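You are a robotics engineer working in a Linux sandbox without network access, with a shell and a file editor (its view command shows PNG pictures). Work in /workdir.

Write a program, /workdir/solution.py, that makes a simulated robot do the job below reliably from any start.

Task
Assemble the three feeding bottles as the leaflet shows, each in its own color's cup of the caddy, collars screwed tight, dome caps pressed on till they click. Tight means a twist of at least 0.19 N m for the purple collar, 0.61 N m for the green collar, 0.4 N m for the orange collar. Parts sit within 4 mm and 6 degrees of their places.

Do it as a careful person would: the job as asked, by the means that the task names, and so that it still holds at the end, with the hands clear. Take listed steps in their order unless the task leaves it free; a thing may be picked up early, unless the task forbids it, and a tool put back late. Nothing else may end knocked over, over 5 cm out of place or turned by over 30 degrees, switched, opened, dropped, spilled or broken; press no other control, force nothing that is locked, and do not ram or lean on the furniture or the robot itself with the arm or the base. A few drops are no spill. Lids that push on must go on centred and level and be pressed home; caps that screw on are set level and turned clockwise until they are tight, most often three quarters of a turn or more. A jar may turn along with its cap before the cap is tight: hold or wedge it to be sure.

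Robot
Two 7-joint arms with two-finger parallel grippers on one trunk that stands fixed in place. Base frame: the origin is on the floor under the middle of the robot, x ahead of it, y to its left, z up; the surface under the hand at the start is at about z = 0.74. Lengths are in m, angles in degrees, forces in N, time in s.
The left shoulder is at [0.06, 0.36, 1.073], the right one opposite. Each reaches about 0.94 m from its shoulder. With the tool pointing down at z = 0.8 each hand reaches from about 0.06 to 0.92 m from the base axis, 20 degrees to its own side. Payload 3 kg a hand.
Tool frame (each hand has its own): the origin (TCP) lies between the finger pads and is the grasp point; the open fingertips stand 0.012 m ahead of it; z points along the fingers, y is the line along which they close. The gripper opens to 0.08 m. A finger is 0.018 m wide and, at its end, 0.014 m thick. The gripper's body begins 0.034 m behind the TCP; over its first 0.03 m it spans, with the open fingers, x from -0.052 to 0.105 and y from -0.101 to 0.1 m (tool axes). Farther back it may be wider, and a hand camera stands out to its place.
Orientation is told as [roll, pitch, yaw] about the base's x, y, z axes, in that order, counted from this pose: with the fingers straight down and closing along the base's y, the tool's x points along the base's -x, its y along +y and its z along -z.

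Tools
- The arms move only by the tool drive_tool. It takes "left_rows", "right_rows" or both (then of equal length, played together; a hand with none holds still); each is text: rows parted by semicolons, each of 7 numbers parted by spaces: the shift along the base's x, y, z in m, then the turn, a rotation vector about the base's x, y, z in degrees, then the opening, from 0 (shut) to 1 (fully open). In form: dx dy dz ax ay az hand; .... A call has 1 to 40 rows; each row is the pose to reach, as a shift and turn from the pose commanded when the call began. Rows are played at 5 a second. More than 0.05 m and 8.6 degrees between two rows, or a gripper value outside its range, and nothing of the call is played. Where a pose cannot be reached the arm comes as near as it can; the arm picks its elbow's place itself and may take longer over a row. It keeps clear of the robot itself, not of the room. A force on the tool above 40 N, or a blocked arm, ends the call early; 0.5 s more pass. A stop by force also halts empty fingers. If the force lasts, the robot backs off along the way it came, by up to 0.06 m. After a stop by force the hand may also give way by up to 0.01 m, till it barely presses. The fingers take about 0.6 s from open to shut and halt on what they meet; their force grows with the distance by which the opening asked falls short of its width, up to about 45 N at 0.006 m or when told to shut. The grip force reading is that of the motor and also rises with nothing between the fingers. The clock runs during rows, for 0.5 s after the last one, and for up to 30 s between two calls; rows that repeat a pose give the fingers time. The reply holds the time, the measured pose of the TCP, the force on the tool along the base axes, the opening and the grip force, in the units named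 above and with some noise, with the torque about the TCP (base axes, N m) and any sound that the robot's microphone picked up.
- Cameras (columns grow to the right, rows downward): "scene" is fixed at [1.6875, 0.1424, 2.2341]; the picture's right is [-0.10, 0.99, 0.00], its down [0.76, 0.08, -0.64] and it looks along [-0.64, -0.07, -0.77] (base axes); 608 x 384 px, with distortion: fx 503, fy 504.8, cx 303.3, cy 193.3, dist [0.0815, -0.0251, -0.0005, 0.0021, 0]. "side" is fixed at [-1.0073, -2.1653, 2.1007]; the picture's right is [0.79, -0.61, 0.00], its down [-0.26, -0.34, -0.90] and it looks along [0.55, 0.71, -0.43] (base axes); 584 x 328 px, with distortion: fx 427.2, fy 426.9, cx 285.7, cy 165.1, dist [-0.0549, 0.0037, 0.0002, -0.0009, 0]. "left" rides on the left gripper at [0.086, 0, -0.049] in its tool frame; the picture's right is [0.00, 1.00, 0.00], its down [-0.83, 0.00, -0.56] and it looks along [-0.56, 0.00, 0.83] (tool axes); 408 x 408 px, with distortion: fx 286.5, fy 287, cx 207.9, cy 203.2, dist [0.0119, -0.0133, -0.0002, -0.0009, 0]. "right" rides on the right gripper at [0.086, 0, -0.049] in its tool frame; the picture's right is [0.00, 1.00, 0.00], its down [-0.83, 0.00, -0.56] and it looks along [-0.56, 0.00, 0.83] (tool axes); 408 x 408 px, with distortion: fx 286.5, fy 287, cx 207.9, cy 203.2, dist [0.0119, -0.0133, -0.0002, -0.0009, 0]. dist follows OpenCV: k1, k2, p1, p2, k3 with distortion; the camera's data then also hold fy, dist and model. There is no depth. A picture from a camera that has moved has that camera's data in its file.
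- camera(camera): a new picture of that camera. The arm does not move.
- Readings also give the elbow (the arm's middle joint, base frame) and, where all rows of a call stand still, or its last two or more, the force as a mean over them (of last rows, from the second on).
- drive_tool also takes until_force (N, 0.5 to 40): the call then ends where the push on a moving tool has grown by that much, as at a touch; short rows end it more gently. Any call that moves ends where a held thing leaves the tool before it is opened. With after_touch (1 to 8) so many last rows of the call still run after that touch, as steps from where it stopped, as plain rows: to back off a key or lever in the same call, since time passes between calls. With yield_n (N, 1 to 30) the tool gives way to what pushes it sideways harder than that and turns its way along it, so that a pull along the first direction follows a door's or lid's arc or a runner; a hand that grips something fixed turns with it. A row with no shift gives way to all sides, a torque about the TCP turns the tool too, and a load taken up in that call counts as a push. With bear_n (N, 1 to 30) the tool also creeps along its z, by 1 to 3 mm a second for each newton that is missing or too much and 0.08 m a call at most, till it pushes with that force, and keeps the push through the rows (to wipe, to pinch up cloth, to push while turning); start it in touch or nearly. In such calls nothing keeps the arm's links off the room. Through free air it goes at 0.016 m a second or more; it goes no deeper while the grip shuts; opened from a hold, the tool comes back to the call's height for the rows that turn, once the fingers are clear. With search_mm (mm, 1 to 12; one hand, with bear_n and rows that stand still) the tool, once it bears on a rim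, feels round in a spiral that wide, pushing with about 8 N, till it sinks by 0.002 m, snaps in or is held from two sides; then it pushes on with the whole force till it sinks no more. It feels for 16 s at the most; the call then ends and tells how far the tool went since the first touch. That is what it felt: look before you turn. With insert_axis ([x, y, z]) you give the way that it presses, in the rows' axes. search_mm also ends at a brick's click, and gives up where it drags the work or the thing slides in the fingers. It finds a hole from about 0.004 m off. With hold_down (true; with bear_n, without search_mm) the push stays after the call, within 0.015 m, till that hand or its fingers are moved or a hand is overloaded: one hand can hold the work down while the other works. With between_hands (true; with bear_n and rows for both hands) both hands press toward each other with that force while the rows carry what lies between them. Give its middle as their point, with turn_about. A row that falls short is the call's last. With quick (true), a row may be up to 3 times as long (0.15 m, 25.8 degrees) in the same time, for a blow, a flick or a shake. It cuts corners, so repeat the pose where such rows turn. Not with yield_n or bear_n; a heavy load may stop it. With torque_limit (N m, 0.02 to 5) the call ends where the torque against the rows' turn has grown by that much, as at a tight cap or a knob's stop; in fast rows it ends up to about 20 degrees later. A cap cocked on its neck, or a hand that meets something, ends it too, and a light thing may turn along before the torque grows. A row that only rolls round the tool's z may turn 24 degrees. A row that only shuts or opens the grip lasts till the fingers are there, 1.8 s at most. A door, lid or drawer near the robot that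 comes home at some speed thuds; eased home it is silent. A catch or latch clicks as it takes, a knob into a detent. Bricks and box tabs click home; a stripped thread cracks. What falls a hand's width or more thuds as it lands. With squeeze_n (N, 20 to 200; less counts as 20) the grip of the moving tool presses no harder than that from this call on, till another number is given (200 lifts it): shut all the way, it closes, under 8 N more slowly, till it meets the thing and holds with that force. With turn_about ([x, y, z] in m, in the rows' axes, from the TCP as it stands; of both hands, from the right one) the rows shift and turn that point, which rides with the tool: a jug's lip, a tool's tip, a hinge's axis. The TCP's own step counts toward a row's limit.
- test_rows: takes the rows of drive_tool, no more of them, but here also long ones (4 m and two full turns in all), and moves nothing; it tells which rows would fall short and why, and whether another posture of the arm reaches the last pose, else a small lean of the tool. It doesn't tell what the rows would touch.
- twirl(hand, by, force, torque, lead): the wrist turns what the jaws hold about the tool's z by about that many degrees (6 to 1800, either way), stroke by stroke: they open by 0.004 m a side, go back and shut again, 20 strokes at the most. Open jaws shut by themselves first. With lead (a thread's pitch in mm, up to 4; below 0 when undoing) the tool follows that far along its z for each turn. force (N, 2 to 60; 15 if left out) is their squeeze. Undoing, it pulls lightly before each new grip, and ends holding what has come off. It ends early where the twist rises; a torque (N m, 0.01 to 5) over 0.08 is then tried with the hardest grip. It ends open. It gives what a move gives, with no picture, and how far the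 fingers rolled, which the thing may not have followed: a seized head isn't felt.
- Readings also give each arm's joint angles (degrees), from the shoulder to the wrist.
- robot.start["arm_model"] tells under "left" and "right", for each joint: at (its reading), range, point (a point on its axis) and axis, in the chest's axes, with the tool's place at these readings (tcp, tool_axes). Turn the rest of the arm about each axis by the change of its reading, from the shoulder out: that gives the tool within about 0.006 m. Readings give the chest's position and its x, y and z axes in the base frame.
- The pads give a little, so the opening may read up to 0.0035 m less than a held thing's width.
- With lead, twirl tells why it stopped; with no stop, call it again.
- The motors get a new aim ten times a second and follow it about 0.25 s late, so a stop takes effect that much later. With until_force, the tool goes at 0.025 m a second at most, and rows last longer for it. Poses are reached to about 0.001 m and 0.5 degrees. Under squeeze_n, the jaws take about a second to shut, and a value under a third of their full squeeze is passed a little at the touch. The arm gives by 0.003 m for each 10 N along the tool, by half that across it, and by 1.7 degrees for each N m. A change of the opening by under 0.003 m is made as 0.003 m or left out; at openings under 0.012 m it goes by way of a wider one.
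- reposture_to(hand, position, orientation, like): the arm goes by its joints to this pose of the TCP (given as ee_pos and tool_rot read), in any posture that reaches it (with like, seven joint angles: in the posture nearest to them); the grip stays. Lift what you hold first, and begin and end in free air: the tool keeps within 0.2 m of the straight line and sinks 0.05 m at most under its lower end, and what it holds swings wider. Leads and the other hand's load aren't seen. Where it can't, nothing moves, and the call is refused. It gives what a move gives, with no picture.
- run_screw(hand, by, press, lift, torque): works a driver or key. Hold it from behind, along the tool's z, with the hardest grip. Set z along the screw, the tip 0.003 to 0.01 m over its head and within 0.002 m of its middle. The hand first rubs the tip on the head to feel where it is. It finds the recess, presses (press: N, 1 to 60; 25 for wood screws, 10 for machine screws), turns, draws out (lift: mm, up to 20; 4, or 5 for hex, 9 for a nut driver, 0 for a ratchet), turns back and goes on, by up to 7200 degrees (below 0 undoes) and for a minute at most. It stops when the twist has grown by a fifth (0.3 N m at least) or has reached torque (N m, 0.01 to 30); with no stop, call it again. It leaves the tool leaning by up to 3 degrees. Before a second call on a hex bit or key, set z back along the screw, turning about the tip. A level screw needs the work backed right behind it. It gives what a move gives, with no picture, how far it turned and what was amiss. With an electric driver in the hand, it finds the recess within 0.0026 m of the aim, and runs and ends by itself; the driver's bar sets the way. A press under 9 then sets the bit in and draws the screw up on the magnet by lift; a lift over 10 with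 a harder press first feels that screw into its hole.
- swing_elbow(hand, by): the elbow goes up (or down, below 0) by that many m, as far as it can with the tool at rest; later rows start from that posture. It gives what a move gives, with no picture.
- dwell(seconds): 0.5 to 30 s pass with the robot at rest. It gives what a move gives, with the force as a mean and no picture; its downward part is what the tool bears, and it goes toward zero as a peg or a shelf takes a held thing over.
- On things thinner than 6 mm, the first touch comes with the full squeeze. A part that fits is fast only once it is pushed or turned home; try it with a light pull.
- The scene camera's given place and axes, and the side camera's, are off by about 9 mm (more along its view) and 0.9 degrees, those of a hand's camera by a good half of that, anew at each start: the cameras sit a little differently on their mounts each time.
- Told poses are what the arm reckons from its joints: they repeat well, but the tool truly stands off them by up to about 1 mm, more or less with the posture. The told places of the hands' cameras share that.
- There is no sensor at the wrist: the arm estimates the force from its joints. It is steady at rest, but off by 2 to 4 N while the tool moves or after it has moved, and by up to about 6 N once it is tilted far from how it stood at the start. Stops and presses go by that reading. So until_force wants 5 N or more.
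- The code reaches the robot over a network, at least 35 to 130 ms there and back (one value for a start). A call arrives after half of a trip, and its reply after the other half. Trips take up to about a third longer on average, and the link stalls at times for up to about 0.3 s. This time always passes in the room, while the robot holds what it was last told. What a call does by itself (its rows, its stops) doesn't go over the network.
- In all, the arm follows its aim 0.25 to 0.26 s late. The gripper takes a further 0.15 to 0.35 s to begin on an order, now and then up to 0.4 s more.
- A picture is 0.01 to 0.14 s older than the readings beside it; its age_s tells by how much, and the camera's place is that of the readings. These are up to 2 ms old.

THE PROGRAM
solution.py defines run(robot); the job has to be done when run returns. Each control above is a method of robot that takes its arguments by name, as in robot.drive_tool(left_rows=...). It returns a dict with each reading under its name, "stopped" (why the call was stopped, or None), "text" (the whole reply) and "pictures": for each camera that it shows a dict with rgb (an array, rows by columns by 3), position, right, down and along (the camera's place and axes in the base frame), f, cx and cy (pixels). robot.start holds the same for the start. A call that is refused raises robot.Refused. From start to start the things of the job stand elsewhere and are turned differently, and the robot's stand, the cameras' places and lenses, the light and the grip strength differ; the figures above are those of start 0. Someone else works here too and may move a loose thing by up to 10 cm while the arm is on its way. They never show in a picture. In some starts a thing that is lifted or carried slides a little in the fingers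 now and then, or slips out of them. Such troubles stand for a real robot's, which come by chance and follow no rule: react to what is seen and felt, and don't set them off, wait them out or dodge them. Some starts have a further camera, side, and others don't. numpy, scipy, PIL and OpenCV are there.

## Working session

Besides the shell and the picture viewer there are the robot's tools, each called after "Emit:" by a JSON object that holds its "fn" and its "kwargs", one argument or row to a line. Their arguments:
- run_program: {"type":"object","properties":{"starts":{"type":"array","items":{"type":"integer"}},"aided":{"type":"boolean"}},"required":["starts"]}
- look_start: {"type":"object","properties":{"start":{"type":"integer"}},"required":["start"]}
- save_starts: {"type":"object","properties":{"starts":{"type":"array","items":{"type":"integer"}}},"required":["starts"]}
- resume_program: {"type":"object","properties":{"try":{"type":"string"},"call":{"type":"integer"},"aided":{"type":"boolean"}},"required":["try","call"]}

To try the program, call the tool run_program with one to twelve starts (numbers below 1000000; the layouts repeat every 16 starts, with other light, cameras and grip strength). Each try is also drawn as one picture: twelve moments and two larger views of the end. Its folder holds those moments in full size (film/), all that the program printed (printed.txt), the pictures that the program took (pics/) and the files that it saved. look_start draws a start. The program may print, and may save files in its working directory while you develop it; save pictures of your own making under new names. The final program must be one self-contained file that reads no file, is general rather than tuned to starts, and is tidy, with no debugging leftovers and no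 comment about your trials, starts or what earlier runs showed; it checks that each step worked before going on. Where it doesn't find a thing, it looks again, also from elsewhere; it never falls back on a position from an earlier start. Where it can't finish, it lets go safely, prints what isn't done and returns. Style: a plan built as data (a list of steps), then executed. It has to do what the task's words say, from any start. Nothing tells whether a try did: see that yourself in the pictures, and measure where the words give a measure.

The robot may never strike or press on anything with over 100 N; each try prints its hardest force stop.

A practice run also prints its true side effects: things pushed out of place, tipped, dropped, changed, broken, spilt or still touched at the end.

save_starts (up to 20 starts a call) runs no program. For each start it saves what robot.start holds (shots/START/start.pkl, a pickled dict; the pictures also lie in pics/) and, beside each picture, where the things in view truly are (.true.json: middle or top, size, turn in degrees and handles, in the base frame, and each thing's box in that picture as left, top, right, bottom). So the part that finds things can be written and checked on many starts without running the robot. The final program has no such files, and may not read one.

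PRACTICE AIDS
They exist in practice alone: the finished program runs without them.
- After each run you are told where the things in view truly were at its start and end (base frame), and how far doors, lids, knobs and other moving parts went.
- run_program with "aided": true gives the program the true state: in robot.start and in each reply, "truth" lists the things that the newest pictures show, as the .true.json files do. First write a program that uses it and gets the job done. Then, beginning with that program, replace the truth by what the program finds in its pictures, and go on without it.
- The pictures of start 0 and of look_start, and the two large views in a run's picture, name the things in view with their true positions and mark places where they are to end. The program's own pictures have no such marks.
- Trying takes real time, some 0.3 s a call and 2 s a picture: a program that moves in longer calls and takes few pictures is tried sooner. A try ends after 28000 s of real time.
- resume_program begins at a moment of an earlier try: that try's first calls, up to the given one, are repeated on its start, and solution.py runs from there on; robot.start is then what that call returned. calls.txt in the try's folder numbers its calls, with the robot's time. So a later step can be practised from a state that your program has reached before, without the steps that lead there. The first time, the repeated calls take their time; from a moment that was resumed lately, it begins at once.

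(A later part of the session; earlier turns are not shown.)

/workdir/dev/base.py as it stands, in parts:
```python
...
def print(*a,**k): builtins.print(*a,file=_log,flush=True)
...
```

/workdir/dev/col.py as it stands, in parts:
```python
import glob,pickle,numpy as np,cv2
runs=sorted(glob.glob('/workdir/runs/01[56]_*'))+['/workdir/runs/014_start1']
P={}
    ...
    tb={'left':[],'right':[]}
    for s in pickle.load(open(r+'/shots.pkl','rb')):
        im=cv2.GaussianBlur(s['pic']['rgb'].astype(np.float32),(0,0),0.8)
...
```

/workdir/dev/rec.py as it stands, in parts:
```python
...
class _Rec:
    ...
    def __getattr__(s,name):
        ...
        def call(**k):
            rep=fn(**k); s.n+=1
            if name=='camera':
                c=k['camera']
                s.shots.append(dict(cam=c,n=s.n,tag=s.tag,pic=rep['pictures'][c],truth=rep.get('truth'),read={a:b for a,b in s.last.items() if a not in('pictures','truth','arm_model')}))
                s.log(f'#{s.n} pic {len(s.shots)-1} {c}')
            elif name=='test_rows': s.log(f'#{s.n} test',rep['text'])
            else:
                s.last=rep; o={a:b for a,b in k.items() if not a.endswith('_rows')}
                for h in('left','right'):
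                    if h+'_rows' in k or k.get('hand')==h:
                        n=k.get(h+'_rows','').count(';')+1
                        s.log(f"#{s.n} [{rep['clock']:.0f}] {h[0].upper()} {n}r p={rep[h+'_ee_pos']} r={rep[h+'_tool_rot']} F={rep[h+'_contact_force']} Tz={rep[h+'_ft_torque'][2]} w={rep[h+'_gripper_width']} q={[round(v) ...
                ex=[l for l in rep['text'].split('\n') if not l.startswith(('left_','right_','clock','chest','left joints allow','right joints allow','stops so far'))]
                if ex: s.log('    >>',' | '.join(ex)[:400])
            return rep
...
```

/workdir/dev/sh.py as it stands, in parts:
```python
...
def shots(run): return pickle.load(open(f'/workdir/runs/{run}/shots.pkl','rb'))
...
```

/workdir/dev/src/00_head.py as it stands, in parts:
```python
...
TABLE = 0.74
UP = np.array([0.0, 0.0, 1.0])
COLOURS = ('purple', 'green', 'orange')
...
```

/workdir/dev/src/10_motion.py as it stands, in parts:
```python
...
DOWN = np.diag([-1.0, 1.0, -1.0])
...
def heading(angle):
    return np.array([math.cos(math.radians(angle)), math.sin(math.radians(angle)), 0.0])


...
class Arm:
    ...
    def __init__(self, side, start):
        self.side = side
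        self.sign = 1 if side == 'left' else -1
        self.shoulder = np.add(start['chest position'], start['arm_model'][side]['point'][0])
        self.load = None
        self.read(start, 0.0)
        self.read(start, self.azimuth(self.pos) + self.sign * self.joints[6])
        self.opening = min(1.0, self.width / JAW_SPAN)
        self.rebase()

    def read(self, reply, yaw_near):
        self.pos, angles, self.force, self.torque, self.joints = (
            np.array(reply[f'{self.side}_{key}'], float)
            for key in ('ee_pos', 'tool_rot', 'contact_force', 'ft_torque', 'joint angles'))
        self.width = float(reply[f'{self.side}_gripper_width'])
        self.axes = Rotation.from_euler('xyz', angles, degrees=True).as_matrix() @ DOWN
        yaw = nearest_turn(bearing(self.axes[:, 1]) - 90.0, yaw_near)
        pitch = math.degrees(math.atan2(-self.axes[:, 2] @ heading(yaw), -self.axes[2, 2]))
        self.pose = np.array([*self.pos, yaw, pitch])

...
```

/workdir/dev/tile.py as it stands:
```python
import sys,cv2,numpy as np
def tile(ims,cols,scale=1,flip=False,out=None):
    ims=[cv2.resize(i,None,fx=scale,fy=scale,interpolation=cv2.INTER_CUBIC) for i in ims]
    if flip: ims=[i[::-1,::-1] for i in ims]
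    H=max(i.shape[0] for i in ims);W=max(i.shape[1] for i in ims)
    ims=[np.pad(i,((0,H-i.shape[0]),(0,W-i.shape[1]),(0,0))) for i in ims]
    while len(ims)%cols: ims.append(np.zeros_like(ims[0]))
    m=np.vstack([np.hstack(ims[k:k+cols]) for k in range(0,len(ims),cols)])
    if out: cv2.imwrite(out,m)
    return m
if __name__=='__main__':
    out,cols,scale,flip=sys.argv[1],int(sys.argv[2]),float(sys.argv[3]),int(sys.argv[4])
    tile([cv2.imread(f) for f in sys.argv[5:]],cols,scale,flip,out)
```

```bash
cd /workdir/dev; cat > src/20_shapes.py <<'E'

# --------------------------------------------------------------------------- the parts

@dataclass(frozen=True)
class Kind:
    """A round part. Heights count from its base; the profile is (radius, height) pairs."""
    profile: tuple
    sleeve: tuple = None      # the heights between which a clear part is coloured
    grip: float = 0.0         # where the fingers take it
    grip_width: float = 0.0
    seat: float = 0.0         # its base above the table, once assembled

    @property
    def height(self):
        return self.profile[-1][1]

    @property
    def radius(self):
        return max(radius for radius, _ in self.profile)

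    @property
    def middle(self):
        """The height of the middle of what is coloured."""
        return sum(self.sleeve) / 2 if self.sleeve else self.height / 2


KINDS = {
    'cup': Kind(((0.03375, 0.0), (0.03375, 0.026)), seat=0.009),
    'bottle': Kind(((0.028, 0.0), (0.028, 0.079), (0.0215, 0.090), (0.0215, 0.106)),
                   sleeve=(0.010, 0.070), grip=0.102, grip_width=0.043, seat=0.009),
    'nipple': Kind(((0.0165, 0.0), (0.0165, 0.006), (0.0205, 0.006), (0.0205, 0.0085),
                    (0.0150, 0.0086), (0.0150, 0.018), (0.0120, 0.025), (0.0050, 0.033),
                    (0.0050, 0.042), (0.0025, 0.045)),
                   grip=0.0225, grip_width=0.026, seat=0.109),
    'collar': Kind(((0.027, 0.0), (0.027, 0.017), (0.0215, 0.0171), (0.0215, 0.024)),
                   grip=0.020, grip_width=0.053, seat=0.1037),
    'dome': Kind(((0.0245, 0.0), (0.0245, 0.027), (0.0215, 0.036), (0.017, 0.041)),
                 grip=0.025, grip_width=0.047, seat=0.1207),
}
PARTS = ('bottle', 'nipple', 'collar', 'dome')


@dataclass(eq=False)
class Thing:
    kind: str
    colour: str
    base: np.ndarray
    axis: np.ndarray = field(default_factory=lambda: UP)
    score: float = 0.0        # how well its outline last fitted, from 0 to 1

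    def __str__(self):
        return 'nipple' if self.kind == 'nipple' else f'{self.colour} {self.kind}'

    @property
    def shape(self):
        return KINDS[self.kind]

    @property
    def middle(self):
        return self.at(self.shape.middle)

    @property
    def lean(self):
        return math.degrees(math.acos(np.clip(self.axis[2], -1.0, 1.0)))

    def at(self, height):
        return self.base + height * self.axis

    def copy(self):
        return Thing(self.kind, self.colour, self.base, self.axis, self.score)

    def take_place_of(self, other):
        self.base, self.axis, self.score = other.base, other.axis, other.score

    def split(self, points):
        """Each point's distance from the axis, and its height along it."""
        height = (points - self.base) @ self.axis
        return np.linalg.norm(points - self.base - height[..., None] * self.axis, axis=-1), height

    def contains(self, points, margin=0.0):
        out, height = self.split(points)
        radii, heights = np.array(self.shape.profile).T
        return ((out < np.interp(height, heights, radii) + margin)
                & (height > -margin) & (height < heights[-1] + margin))

    def outline(self, eye):
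        """Points where the colour ends as seen from eye, with tangents and outward ways."""
        shape, axis = self.shape, self.axis
        profile = np.array([(shape.radius, z) for z in shape.sleeve] if shape.sleeve
                           else shape.profile)
        out, height = self.split(eye)
        near = eye - self.at(height) + 1e-9 * np.cross(axis, [0.3, 0.5, 0.8])
        near /= np.linalg.norm(near)
        across = np.cross(axis, near)
        runs = np.diff(profile, axis=0)
        lengths = np.linalg.norm(runs, axis=1)
        faces = np.vstack([[0, -1], runs[:, ::-1] * [1, -1] / lengths[:, None], [0, 1]])
        angles = np.linspace(-np.pi, np.pi, 72, endpoint=False)
        ring = np.outer(np.cos(angles), near) + np.outer(np.sin(angles), across)
        found = []
        for k, (r, z) in enumerate(profile):
            below, above = (face[0] * (out * np.cos(angles) - r) + face[1] * (height - z) > 0
                            for face in faces[k:k + 2])
            keep, way = below != above, faces[k] + faces[k + 1]
            if shape.sleeve:
                keep, way = (below, (0, 1)) if k else (above, (0, -1))
            spokes = ring[keep][::max(1, round(0.02 / r))]
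            found.append((self.at(z) + r * spokes, np.cross(axis, spokes),
                          way[0] * spokes + way[1] * axis))
        for (r, z), run, length, face in zip(profile, runs, lengths, faces[1:]):
            lift = r * face[0] - face[1] * (height - z)
            if abs(lift) >= abs(out * face[0]):
                continue
            cos, count = lift / (out * face[0]), max(1, round(length / 0.0025))
            for sin in math.sqrt(1 - cos * cos) * np.array([1, -1]):
                spoke = cos * near + sin * across
                way = run[0] * spoke + run[1] * axis
                found.append((self.at(z) + r * spoke + np.outer(np.arange(0.5, count) / count, way),
                              np.tile(way / length, (count, 1)),
                              np.tile(face[0] * spoke + face[1] * axis, (count, 1))))
        points, tangents, ways = (np.vstack(column) for column in zip(*found))
        if not shape.sleeve:
            rays = unit(points - eye)
            beside = points + 0.0015 * unit(ways - np.sum(ways * rays, 1)[:, None] * rays)
            along = beside[:, None] + np.linspace(-0.04, 0.04, 41)[:, None] * rays[:, None]
            keep = ~self.contains(along).any(axis=1)
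            points, tangents, ways = points[keep], tangents[keep], ways[keep]
        return points, tangents, ways


def unit(vectors):
    return vectors / np.maximum(np.linalg.norm(vectors, axis=-1, keepdims=True), 1e-12)

E
cat > src/30_view.py <<'E'

# ------------------------------------------------------------------------ the pictures

HUES = {'purple': (272.0, 42.0), 'green': (132.0, 52.0), 'orange': (30.0, 38.0)}
TABLE_HUE, TABLE_RGB = (213.0, 16.0), np.array([0.30, 0.42, 0.57], np.float32)


def ramp(values, low, high):
    return np.clip((values - low) / (high - low), 0.0, 1.0)


def hue_match(hsv, hue, spread):
    return ramp(np.abs((hsv[..., 0] - hue + 180.0) % 360.0 - 180.0), spread + 6.0, spread - 6.0)


def sample(image, pixels):
    return map_coordinates(image, [pixels[..., 1], pixels[..., 0]], order=1, mode='nearest')


class View:
    """A picture of a hand camera, with maps of how much each pixel has of each colour."""

    def __init__(self, picture, arm):
        self.arm = arm
        self.told_eye = np.array(picture['position'], float)
        self.told_axes = np.array([picture[key] for key in ('right', 'down', 'along')], float)
        self.focal = np.array([picture['f'], picture.get('fy', picture['f'])], float)
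        self.centre = np.array([picture['cx'], picture['cy']], float)
        self.lens = np.array(picture.get('dist', np.zeros(5)), float)
        self.remount()
        rgb = cv2.GaussianBlur(np.asarray(picture['rgb'], np.float32) / 255, (0, 0), 0.7)
        self.size = np.array(rgb.shape[1::-1])
        hsv = cv2.cvtColor(rgb, cv2.COLOR_RGB2HSV)
        blue = (hue_match(hsv, *TABLE_HUE) > 0.5) & (hsv[..., 1] > 0.25) & (hsv[..., 2] > 0.15)
        if blue.mean() > 0.1:
            gains = TABLE_RGB / np.median(rgb[blue], axis=0)
            rgb = rgb * np.sqrt(gains / gains.mean())
            hsv = cv2.cvtColor(rgb, cv2.COLOR_RGB2HSV)
        self.rgb, self.saturation = rgb, hsv[..., 1]
        vivid = ramp(hsv[..., 1], 0.10, 0.32) * ramp(hsv[..., 1] * hsv[..., 2], 0.015, 0.05)
        self.tint = {colour: vivid * hue_match(hsv, *HUES[colour]) for colour in COLOURS}
        self.tint['orange'] *= ramp(hsv[..., 1], 0.10, 0.45)
        self.table = vivid * hue_match(hsv, *TABLE_HUE)
        self.fingers = self.finger_mask()

    def remount(self):
        """Apply what is known of how the camera really sits on its hand."""
        self.eye, self.axes = self.mounted(self.arm.mount)

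    def mounted(self, mount):
        return (self.told_eye + mount[:3] @ self.told_axes,
                Rotation.from_rotvec(mount[3:]).as_matrix() @ self.told_axes)

    def finger_mask(self):
        mask = np.zeros(self.size[::-1], np.uint8)
        for side in (-1, 1):
            corners = [(x, side * (self.arm.width / 2 + y), z) for x in (-0.011, 0.011)
                       for y, z in ((-0.001, 0.013), (0.016, 0.013), (-0.001, -0.007),
                                    (0.010, -0.034), (0.032, -0.034))]
            pixels = self.project(self.arm.pos + np.array(corners) @ self.arm.axes.T)
            cv2.fillConvexPoly(mask, cv2.convexHull(pixels.astype(np.int32)), 1)
        return mask

    def project(self, points):
        local = (points - self.eye) @ self.axes.T
        flat = np.clip(local[..., :2] / np.maximum(local[..., 2:], 1e-4), -1.2, 1.2)
        x, y = flat[..., 0], flat[..., 1]
        k1, k2, p1, p2, k3 = self.lens
        r2 = x * x + y * y
        scale = 1 + r2 * (k1 + r2 * (k2 + r2 * k3))
        bent = np.stack([x * scale + 2 * p1 * x * y + p2 * (r2 + 2 * x * x),
                         y * scale + 2 * p2 * x * y + p1 * (r2 + 2 * y * y)], axis=-1)
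        return bent * self.focal + self.centre

    def on_level(self, pixel, z):
        """The point at height z that a pixel shows."""
        flat = cv2.undistortPoints(((pixel - self.centre) / self.focal).reshape(1, 1, 2),
                                   np.eye(3), self.lens)
        ray = np.append(flat.ravel(), 1.0) @ self.axes
        return self.eye + ray * (z - self.eye[2]) / min(ray[2], -0.05)

    def shows(self, pixels, border=4):
        inside = np.all((pixels >= border) & (pixels < self.size - border), axis=-1)
        return inside & (sample(self.fingers, pixels) == 0)

    def edges(self, thing, others=()):
        """The open part of a thing's outline: points, their pixels, outward pixel normals."""
        points, tangents, ways = thing.outline(self.eye)
        pixels = self.project(points)
        keep = self.shows(pixels)
        reach = np.linalg.norm(points - self.eye, axis=1)[:, None]
        rays = (points - self.eye) / reach
        for other in others:
            way = other.at(other.shape.height / 2) - self.eye
            if np.linalg.norm(np.cross(way, unit(thing.middle - self.eye))) < 0.13:
                depths = (rays @ way)[:, None] + np.linspace(-0.06, 0.06, 31)
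                hits = other.contains(self.eye + depths[..., None] * rays[:, None], 0.001)
                if other.colour != thing.colour or other.shape.sleeve:
                    hits &= depths < reach - 0.003
                keep &= ~hits.any(axis=1)
        points, tangents, ways, pixels = points[keep], tangents[keep], ways[keep], pixels[keep]
        normals = unit(self.project(points + 1e-4 * tangents) - pixels)[:, ::-1] * [1, -1]
        outward = np.sum((self.project(points + 1e-4 * ways) - pixels) * normals, axis=1)
        return points, pixels, normals * np.where(outward < 0, -1.0, 1.0)[:, None]

    def step(self, colour, pixels, normals):
        """How much more of the colour lies just inside the pixels than just outside."""
        tint = self.tint[colour]
        return sample(tint, pixels - 2.2 * normals) - sample(tint, pixels + 2.2 * normals)

    def offsets(self, colour, pixels, normals):
        """How far out along each normal the sharpest change lies, and how much that counts."""
        places = np.arange(-4.0, 4.01, 0.5)
        line = pixels[:, None] + places[:, None] * normals[:, None]
        shades = np.sqrt(np.stack([sample(self.rgb[..., k], line) for k in range(3)], axis=-1))
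        change = shades[:, 2:] - shades[:, :-2]
        change = np.linalg.norm(change - 0.7 * change.mean(axis=-1, keepdims=True), axis=-1)
        peak, rows = change[:, 1:-1].argmax(axis=1) + 1, np.arange(len(pixels))
        before, top, after = (change[rows, peak + k] for k in (-1, 0, 1))
        shift = np.clip((before - after) / np.minimum(2 * (before - 2 * top + after), -1e-9), -1, 1)
        offsets = places[peak + 1] + 0.5 * shift
        steps = self.step(colour, pixels + offsets[:, None] * normals, normals)
        return offsets, ramp(steps, 0.1, 0.5) * (top >= np.maximum(before, after))


@dataclass
class Freedom:
    """A way in which a fit may move a thing: along a direction, or round it at a pivot."""
    direction: np.ndarray
    span: float
    pivot: np.ndarray = None

    def speed(self, points):
        if self.pivot is None:
            return np.broadcast_to(self.direction, points.shape)
        return np.cross(self.direction, points - self.pivot) * math.radians(1.0)

    def apply(self, thing, amount):
        if self.pivot is None:
            thing.base = thing.base + amount * self.direction
        else:
            turn = Rotation.from_rotvec(amount * self.direction, degrees=True).as_matrix()
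            thing.base, thing.axis = self.pivot + turn @ (thing.base - self.pivot), turn @ thing.axis


def sliding(span):
    return [Freedom(direction, span) for direction in np.eye(3)[:2]]


def fit(things, views, freedoms, others=(), rounds=3):
    """Move things as one body till their outlines match the views. Returns the match."""
    def traces():
        found = []
        for thing, view in itertools.product(things, views):
            points, pixels, normals = view.edges(thing, others)
            if len(points) >= 8:
                speeds = np.stack([view.project(points + 1e-3 * way.span * way.speed(points))
                                   for way in freedoms], axis=-1)
                found.append((thing.colour, view, pixels, normals,
                              1e3 * (speeds - pixels[..., None])))
        return found

    def shift(shares):
        for thing, (way, share) in itertools.product(things, zip(freedoms, shares)):
            way.apply(thing, share * way.span)

    found = traces()
    if found:
        reach = np.max([np.linalg.norm(speeds, axis=1).mean(axis=0) for *_, speeds in found], 0)
        most = int(6000 ** (1 / len(freedoms)) // 2)
        counts = np.minimum(np.ceil(reach / 2.0), most).astype(int)
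        grid = np.stack(np.meshgrid(*(np.arange(-n, n + 1) / max(n, 1) for n in counts)), -1)
        grid = grid.reshape(-1, len(freedoms))
        match = sum(view.step(colour, pixels[::2] + np.einsum('nik,gk->gni', speeds[::2], grid),
                              normals[::2]).sum(axis=1)
                    for colour, view, pixels, normals, speeds in found)
        shift(grid[np.argmax(match * (1 - 0.03 * np.sum(grid ** 2, axis=1)))])
        found = traces()
    for _ in range(rounds):
        if not found:
            break
        slopes = np.vstack([np.einsum('ni,nik->nk', normals, speeds)
                            for *_, normals, speeds in found])
        offsets, trust = np.hstack([view.offsets(colour, pixels, normals)
                                    for colour, view, pixels, normals, _ in found])
        shares = np.zeros(len(freedoms))
        for _ in range(4):
            weighted = slopes.T * trust / (1 + (offsets - slopes @ shares) ** 2)
            shares = np.linalg.solve(weighted @ slopes + 4 * np.eye(len(shares)), weighted @ offsets)
        shift(shares)
        found = traces()
    steps = [view.step(colour, pixels, normals) for colour, view, pixels, normals, _ in found]
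    score = float(np.sum(np.hstack(steps + [[]]))) / max(sum(map(len, steps)), 25)
    for thing in things:
        thing.score = score
    return score

E
sed -i "s/        self.load = None/        self.load = None\n        self.mount = np.zeros(6)/" src/10_motion.py
cat > off.py <<'E'
import glob,pickle,types,sys,time
src=''.join(open(f).read() for f in sorted(glob.glob('/workdir/dev/src/*.py')))
exec(compile(src,'src','exec'))
from tile import tile
np.set_printoptions(precision=2,suppress=True,linewidth=200)
RUNS=sorted(glob.glob('/workdir/runs/01[56]_*'))
class FakeArm:
    def __init__(s,side): s.side=side; s.mount=np.zeros(6); s.sign=1 if side=='left' else -1; s.load=None
def load(run):
    arms={h:FakeArm(h) for h in('left','right')}; out=[]
    for s in pickle.load(open(run+'/shots.pkl','rb')):
        if s['cam'] not in arms: continue
        a=arms[s['cam']]; p=s['pic']; h=a.side
        if h+'_ee_pos' in s['read']:
            a.pos=np.array(s['read'][h+'_ee_pos']); a.axes=Rotation.from_euler('xyz',s['read'][h+'_tool_rot'],degrees=True).as_matrix()@DOWN; a.width=s['read'][h+'_gripper_width']
        else: continue
        v=View(p,a); v.tag=s['tag']; v.truth=s['truth']; v.raw=p['rgb']; v.tool=(a.pos,a.axes,a.width); v.n=s.get('n'); out.append(v)
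    return arms,out
def truths(T):
    out=[]
    for t in T or []:
        n=t['name']; c=np.array(t['centre'],float)
        if n=='leaflet': continue
        if 'caddy' in n:
            for k,col in zip((-1,0,1),COLOURS): out.append(Thing('cup',col,np.array([*c[:2],TABLE+0.009])+k*0.082*heading(t['yaw'])))
            continue
        kind='bottle' if 'feeding' in n else 'nipple' if 'nipple' in n else 'collar' if 'collar' in n else 'dome'
        if t['tilt']>10: continue
        z=c[2]-KINDS[kind].height/2
        if abs(z-TABLE)<0.002: z=TABLE
        out.append(Thing(kind,'orange' if kind=='nipple' else n.split()[0],np.array([*c[:2],z])))
    return out
def draw(v,things,scale=2,others=None):
    im=cv2.resize(v.raw[...,::-1].copy(),None,fx=scale,fy=scale,interpolation=cv2.INTER_CUBIC)
    for t in things:
        _,px,n=v.edges(t,[o for o in (others if others is not None else things) if o is not t])
        for p in px: cv2.circle(im,tuple(np.round(((p+0.5)*scale-0.5)*16).astype(int)),12,(0,255,255) if t.colour!='orange' else (255,255,0),-1,cv2.LINE_AA,4)
    cs,_=cv2.findContours(cv2.resize(v.fingers,None,fx=scale,fy=scale),0,1); cv2.drawContours(im,cs,-1,(0,0,255),1)
    return im
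def truecal(arms,views):
    """calibrate the mounts against the true places"""
    for it in range(3):
        for a in arms.values():
            obs=[]
            for v in views:
                if v.arm is not a: continue
                T=truths(v.truth)
                for t in T:
                    if t.base[2]>0.752: continue
                    c=t.copy()
                    if len(v.edges(t,[o for o in T if o is not t])[0])<40: continue
                    if fit([c],[v],sliding(0.012 if it==0 else 0.004),[o for o in T if o is not t])>0.6: obs.append((v,t.middle,unit(v.axes@(c.middle-v.eye))))
            def res(m):
                r=[]
                for v,p,d in obs:
                    e,A=v.mounted(m); q=A@(p-e); r.append((q-d*(q@d))*1000)
                return np.hstack(r)
            if len(obs)>5: a.mount=least_squares(res,a.mount,loss='soft_l1',f_scale=0.7,x_scale=0.01).x; a.rms=np.sqrt(np.mean(res(a.mount)**2)*1.5)
        for v in views: v.remount()
if __name__=='__main__':
    M={}
    for r in RUNS:
        t0=time.time(); arms,V=load(r); truecal(arms,V); M[r]={h:a.mount for h,a in arms.items()}
        print(r[-8:],[(np.r_[a.mount[:3]*1000,np.degrees(a.mount[3:])],round(a.rms,2)) for a in arms.values()],round(time.time()-t0))
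    pickle.dump(M,open('mounts.pkl','wb'))
    tile([draw(v,truths(v.truth)) for v in V[6:12]],3,1,True,'../v/a.png')
E
python off.py
```

```text
_start18 [(array([0.99, 1.67, 3.37, 0.08, 0.09, 0.16]), np.float64(1.24)), (array([-1.66, -5.25, 10.93,  0.26,  0.31,  0.01]), np.float64(1.15))] 6
_start29 [(array([ 1.68,  0.95,  2.24,  0.37,  0.26, -0.13]), np.float64(0.79)), (array([ 4.43, -2.78, -1.06,  0.03,  0.49,  0.18]), np.float64(1.46))] 7
start104 [(array([-2.11,  2.6 , -0.77,  0.47, -0.11, -0.01]), np.float64(0.98)), (array([ 3.53, -2.27, -0.53,  0.51, -0.06,  0.04]), np.float64(1.24))] 6
start121 [(array([ 1.32, -4.86, 10.37,  0.16,  0.55, -0.45]), np.float64(1.2)), (array([ 0.87,  1.81,  2.96, -0.17,  0.3 , -0.48]), np.float64(1.45))] 6
start139 [(array([ 3.1 ,  0.88, -8.46, -0.06, -0.34, -0.03]), np.float64(1.28)), (array([  6.44,  -2.  , -11.3 ,  -0.05,  -0.05,  -0.24]), np.float64(1.26))] 6
start158 [(array([-4.46, -1.  , -1.73, -0.28,  0.1 , -0.72]), np.float64(1.08)), (array([ 0.34, -2.29,  5.03,  0.69, -0.1 ,  0.15]), np.float64(1.1))] 6
start175 [(array([-2.54,  4.59,  1.88,  0.08, -0.56,  0.52]), np.float64(1.01)), (array([-0.53, -2.  , -1.2 , -0.19, -0.24,  0.01]), np.float64(1.29))] 6
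_start32 [(array([ 7.26, -0.47,  2.72,  0.44, -0.4 ,  0.29]), np.float64(0.93)), (array([-2.15, -1.55, -6.67, -0.09,  0.28, -0.18]), np.float64(1.44))] 7
_start35 [(array([-4.89, -2.19, -6.82,  0.26,  0.14,  0.17]), np.float64(0.8)), (array([ 0.48,  2.59,  6.98,  0.03,  0.05, -0.32]), np.float64(1.42))] 6
_start52 [(array([-0.84,  2.12, -3.  , -0.44, -0.13,  0.36]), np.float64(1.32)), (array([-4.99,  2.83,  1.04, -0.24, -0.24, -0.03]), np.float64(1.02))] 5
_start69 [(array([-1.8 , -9.66, -8.03,  0.36,  0.52, -0.23]), np.float64(1.01)), (array([-7.3 ,  7.3 ,  0.36,  0.5 , -0.22,  0.02]), np.float64(1.12))] 7
_start86 [(array([ 5.74,  3.54,  4.57, -0.08,  0.42,  0.34]), np.float64(0.66)), (array([ 2.  , -2.32,  8.24, -0.36,  0.35,  0.08]), np.float64(1.06))] 6
```

View /workdir/v/a.png

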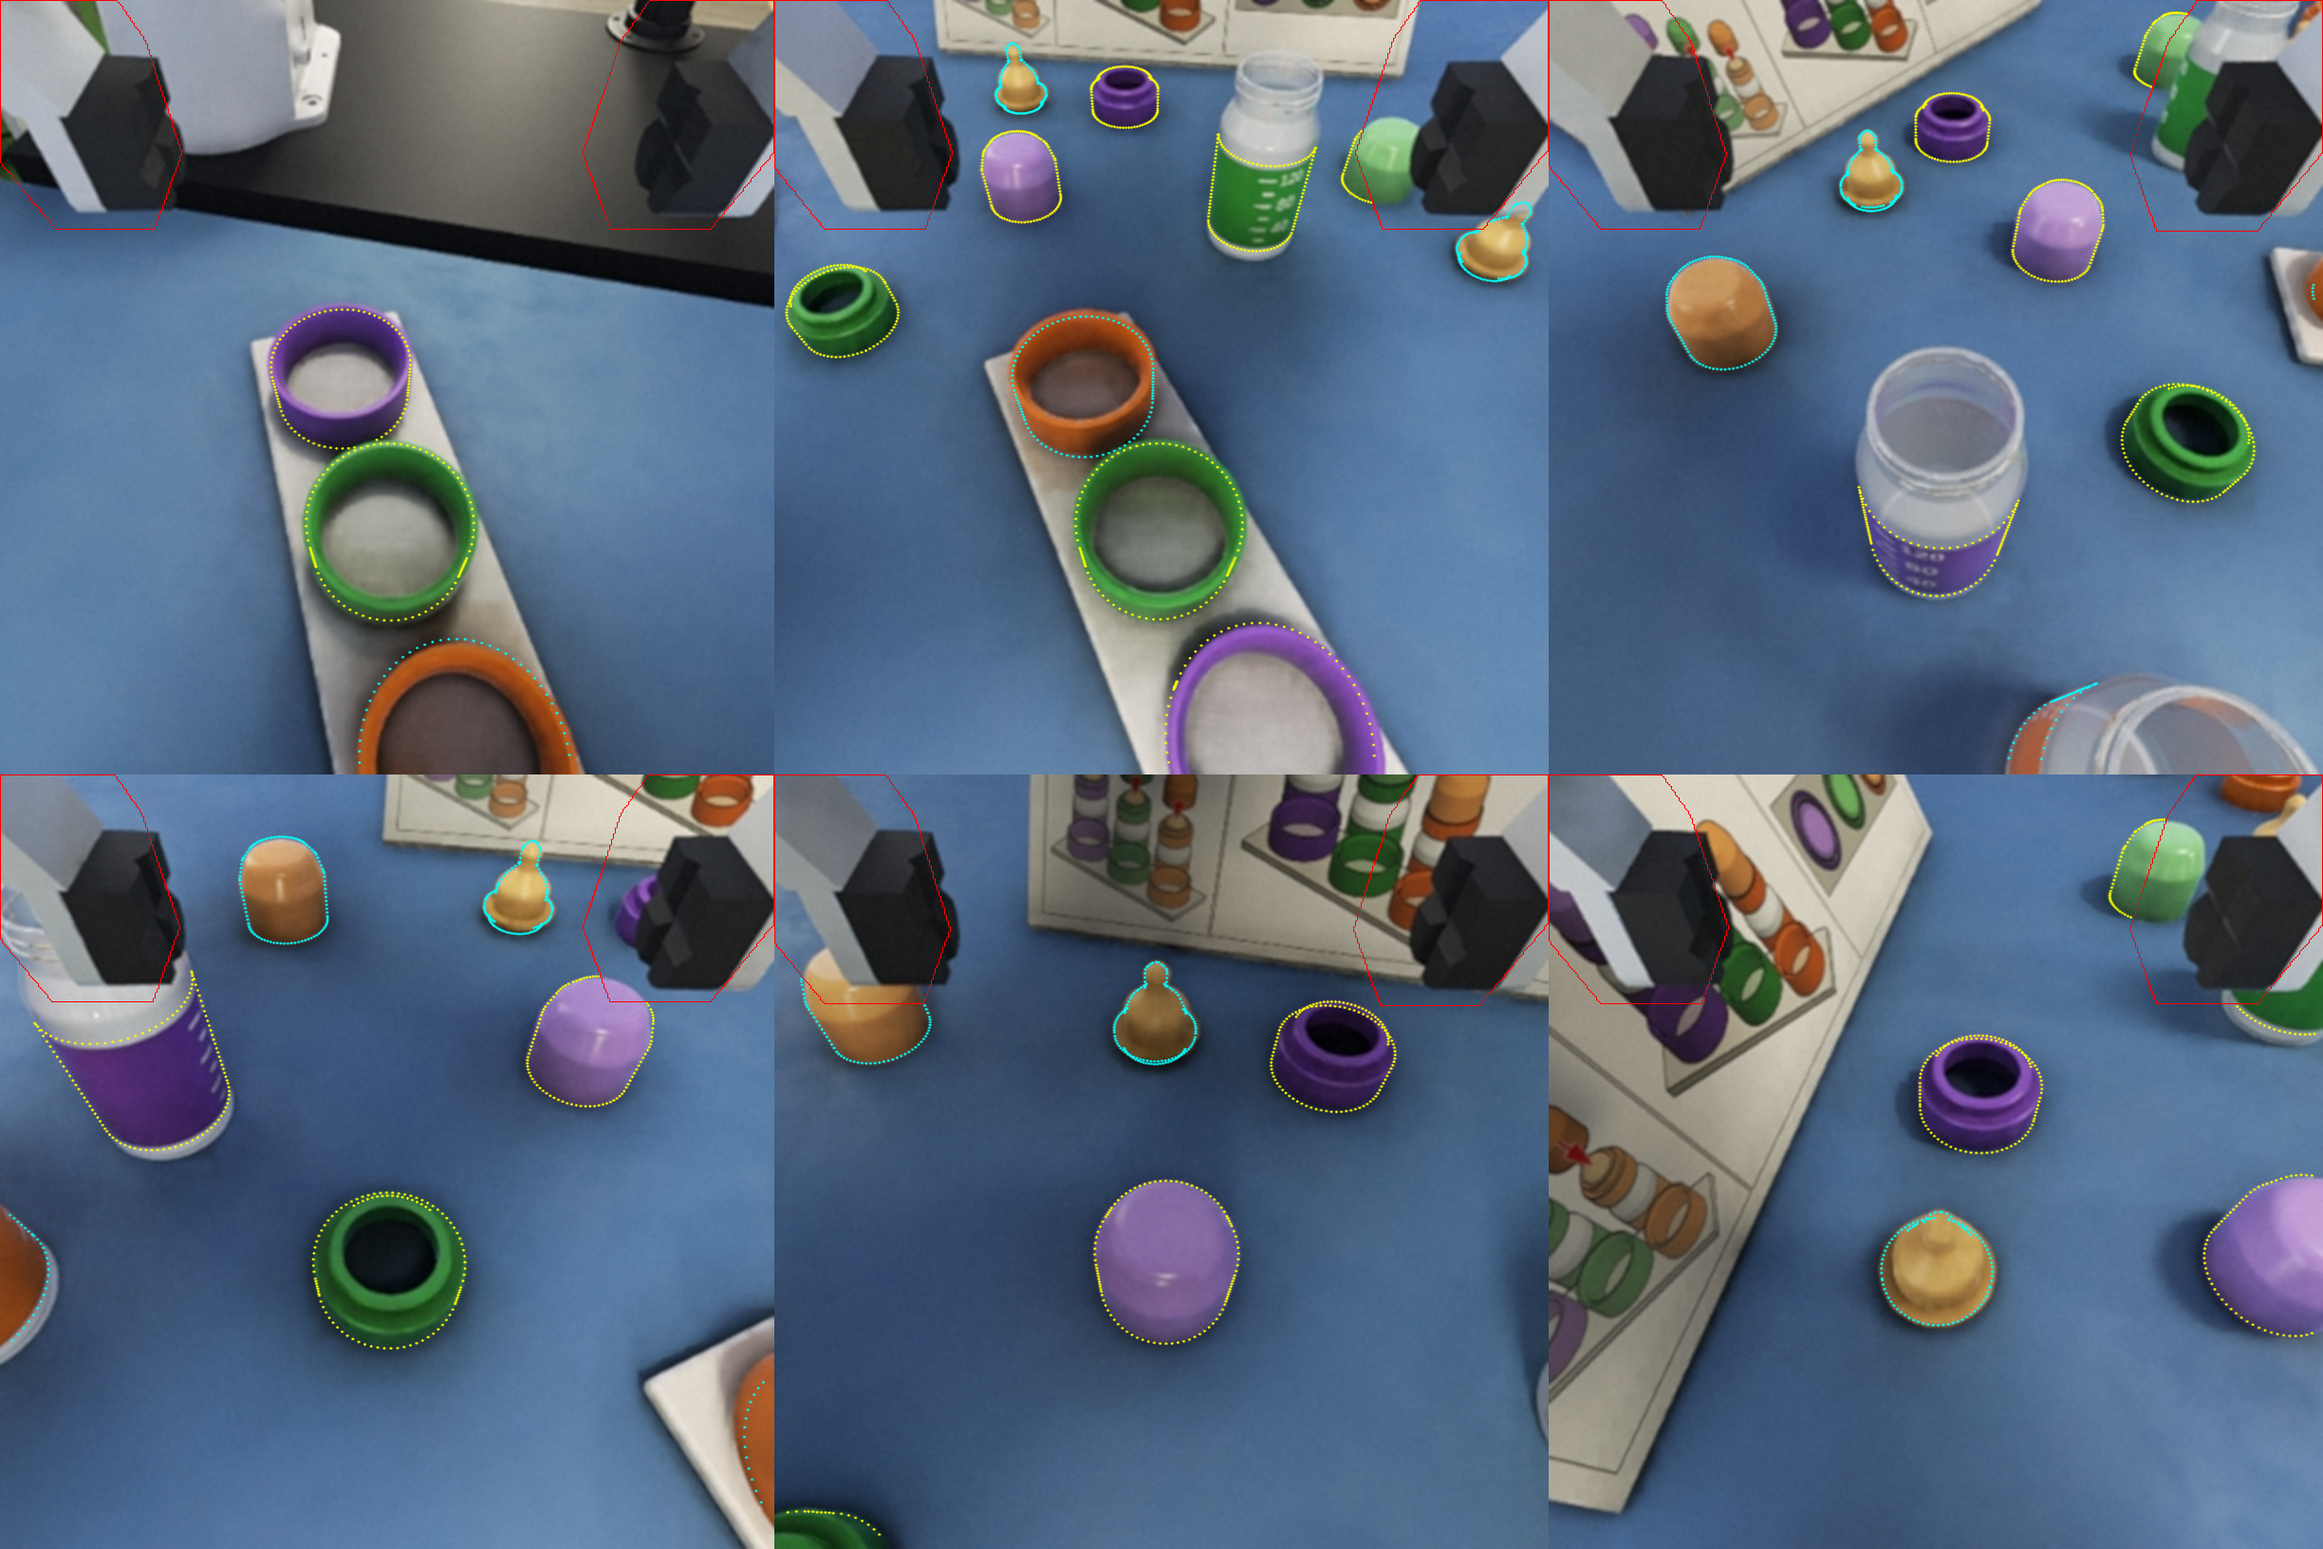

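```bash
cd /workdir/dev; python - <<'E'
s=open('src/30_view.py').read()
s=s.replace("""        self.arm = arm
        self.told_eye""","""        self.arm, self.tool = arm, (arm.pos, arm.axes, arm.width)
        self.told_eye""")
s=s.replace("""        self.remount()
        rgb = cv2""","""        rgb = cv2""")
s=s.replace("""        self.fingers = self.finger_mask()

    def remount""","""        self.remount()

    def remount""")
s=s.replace("""        self.eye, self.axes = self.mounted(self.arm.mount)
""","""        self.eye, self.axes = self.mounted(self.arm.mount)
        self.fingers = self.finger_mask()
""")
s=s.replace("""        mask = np.zeros(self.size[::-1], np.uint8)
""","""        pos, axes, width = self.tool
        mask = np.zeros(self.size[::-1], np.uint8)
""").replace("side * (self.arm.width / 2 + y)","side * (width / 2 + y)").replace("self.arm.pos + np.array(corners) @ self.arm.axes.T","pos + np.array(corners) @ axes.T")
open('src/30_view.py','w').write(s)
s=open('off.py').read()
s=s.replace("k*0.082*heading","k*PITCH[0]*heading").replace("class FakeArm","PITCH=[0.0845]\nclass FakeArm")
open('off.py','w').write(s)
E
cat > shape.py <<'E'
from off import *
import off
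from scipy.spatial import cKDTree
M=pickle.load(open('mounts.pkl','rb'))
D=[]
for r in RUNS:
    arms,V=load(r)
    for h,a in arms.items(): a.mount=M[r][h]
    for v in V: v.remount()
    D.append((r,arms,V))
PAR={'cup':([0.03375,0.026,0.0845],lambda p:dict(profile=((p[0],0.),(p[0],p[1])))),
 'bottle':([0.028,0.010,0.070],lambda p:dict(profile=((p[0],0.),(p[0],0.079),(0.0215,0.090),(0.0215,0.106)),sleeve=(p[1],p[2]))),
 'collar':([0.026,0.0265,0.017,0.021,0.024],lambda p:dict(profile=((p[0],0.),(p[1],p[2]),(p[3],p[2]+1e-4),(p[3],p[4])))),
 'dome':([0.0245,0.0245,0.027,0.0215,0.017,0.041],lambda p:dict(profile=((p[0],0.),(p[1],p[2]),(p[3],0.036),(p[4],p[5])))),
 'nipple':([0.0205,0.0075,0.015,0.015,0.012,0.005,0.005,0.045],lambda p:dict(profile=((0.0165,0.),(0.0165,p[1]-0.00125),(p[0],p[1]-0.00125),(p[0],p[1]+0.00125),(p[2],p[1]+0.0014),(p[3],0.018),(p[4],0.025),(p[5],0.033),(p[6],0.042),(0.0025,p[7]))))}
import dataclasses
def setp(k,p):
    KINDS[k]=dataclasses.replace(KINDS[k],**PAR[k][1](p))
    if k=='cup': PITCH[0]=p[2]
P={k:np.array(v[0]) for k,v in PAR.items()}
for k in P: setp(k,P[k])
for rnd in range(3):
    for k in P:
        obs=[]
        for r,arms,V in D:
            for v in V[6:]:
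                T=truths(v.truth)
                for i,t in enumerate(T):
                    d=np.linalg.norm(t.middle-v.eye)
                    if t.kind!=k or d>0.33: continue
                    O=[o for o in T if o is not t]; c=t.copy()
                    if len(v.edges(t,O)[0])<50 or fit([c],[v],sliding(0.003),O)<0.55: continue
                    _,px,n=v.edges(c,O); o,w=v.offsets(c.colour,px,n); g=w>0.5
                    obs.append((v,i,(px+o[:,None]*n)[g],d/v.focal[0]*1000))
        def res(p):
            setp(k,p); out=[]
            for v,i,e,sc in obs:
                _,px,n=v.edges(truths(v.truth)[i]); j=cKDTree(px).query(e)[1]; out.append(np.sum((e-px[j])*n[j],1)*sc)
            return np.r_[np.hstack(out),(p-PAR[k][0])*3000]
        for it in range(2):
            r0=res(P[k]); J=np.stack([(res(P[k]+2e-4*e)-r0)/2e-4 for e in np.eye(len(P[k]))],1); w=1/(1+(r0/0.7)**2)
            P[k]=P[k]-np.linalg.solve((J.T*w)@J,(J.T*w)@r0)
        print(k,len(obs),P[k]*1000,'mad',np.median(np.abs(res(P[k]))).round(3),flush=True)
    for r,arms,V in D: truecal(arms,V); M[r]={h:a.mount for h,a in arms.items()}
    print('rms',np.mean([a.rms for _,arms,_ in D for a in arms.values()]))
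pickle.dump(M,open('mounts.pkl','wb'))
E
time python shape.py
```

```text
cup 77 [34.45 26.75 84.67] mad 0.76
bottle 63 [28.03 11.73 68.79] mad 0.619
collar 52 [26.33 26.82 16.88 21.1  24.06] mad 0.462
dome 69 [24.83 24.99 26.33 21.14 17.29 40.59] mad 0.477
nipple 89 [21.3   7.49 15.   15.38 12.28  5.16  5.58 45.49] mad 0.581
rms 0.7763298144929435
cup 162 [34.77 27.07 84.73] mad 0.713
bottle 66 [28.03 12.44 67.75] mad 0.578
collar 53 [26.41 27.01 16.79 21.32 24.06] mad 0.465
dome 69 [24.96 25.09 26.28 20.99 17.78 40.03] mad 0.424
nipple 92 [21.61  7.56 15.07 15.57 12.6   5.25  5.85 45.74] mad 0.514
rms 0.7609962897236016
cup 164 [34.9  27.1  84.76] mad 0.685
bottle 66 [28.04 12.59 67.49] mad 0.563
collar 53 [26.44 27.14 16.7  21.5  24.13] mad 0.455
dome 69 [25.   25.11 26.23 20.94 18.35 39.49] mad 0.422
nipple 90 [21.77  7.62 15.13 15.78 12.92  5.32  5.99 45.76] mad 0.473
rms 0.7601565365741542
real	3m52.907s
user	3m51.763s
sys	0m1.287s
```

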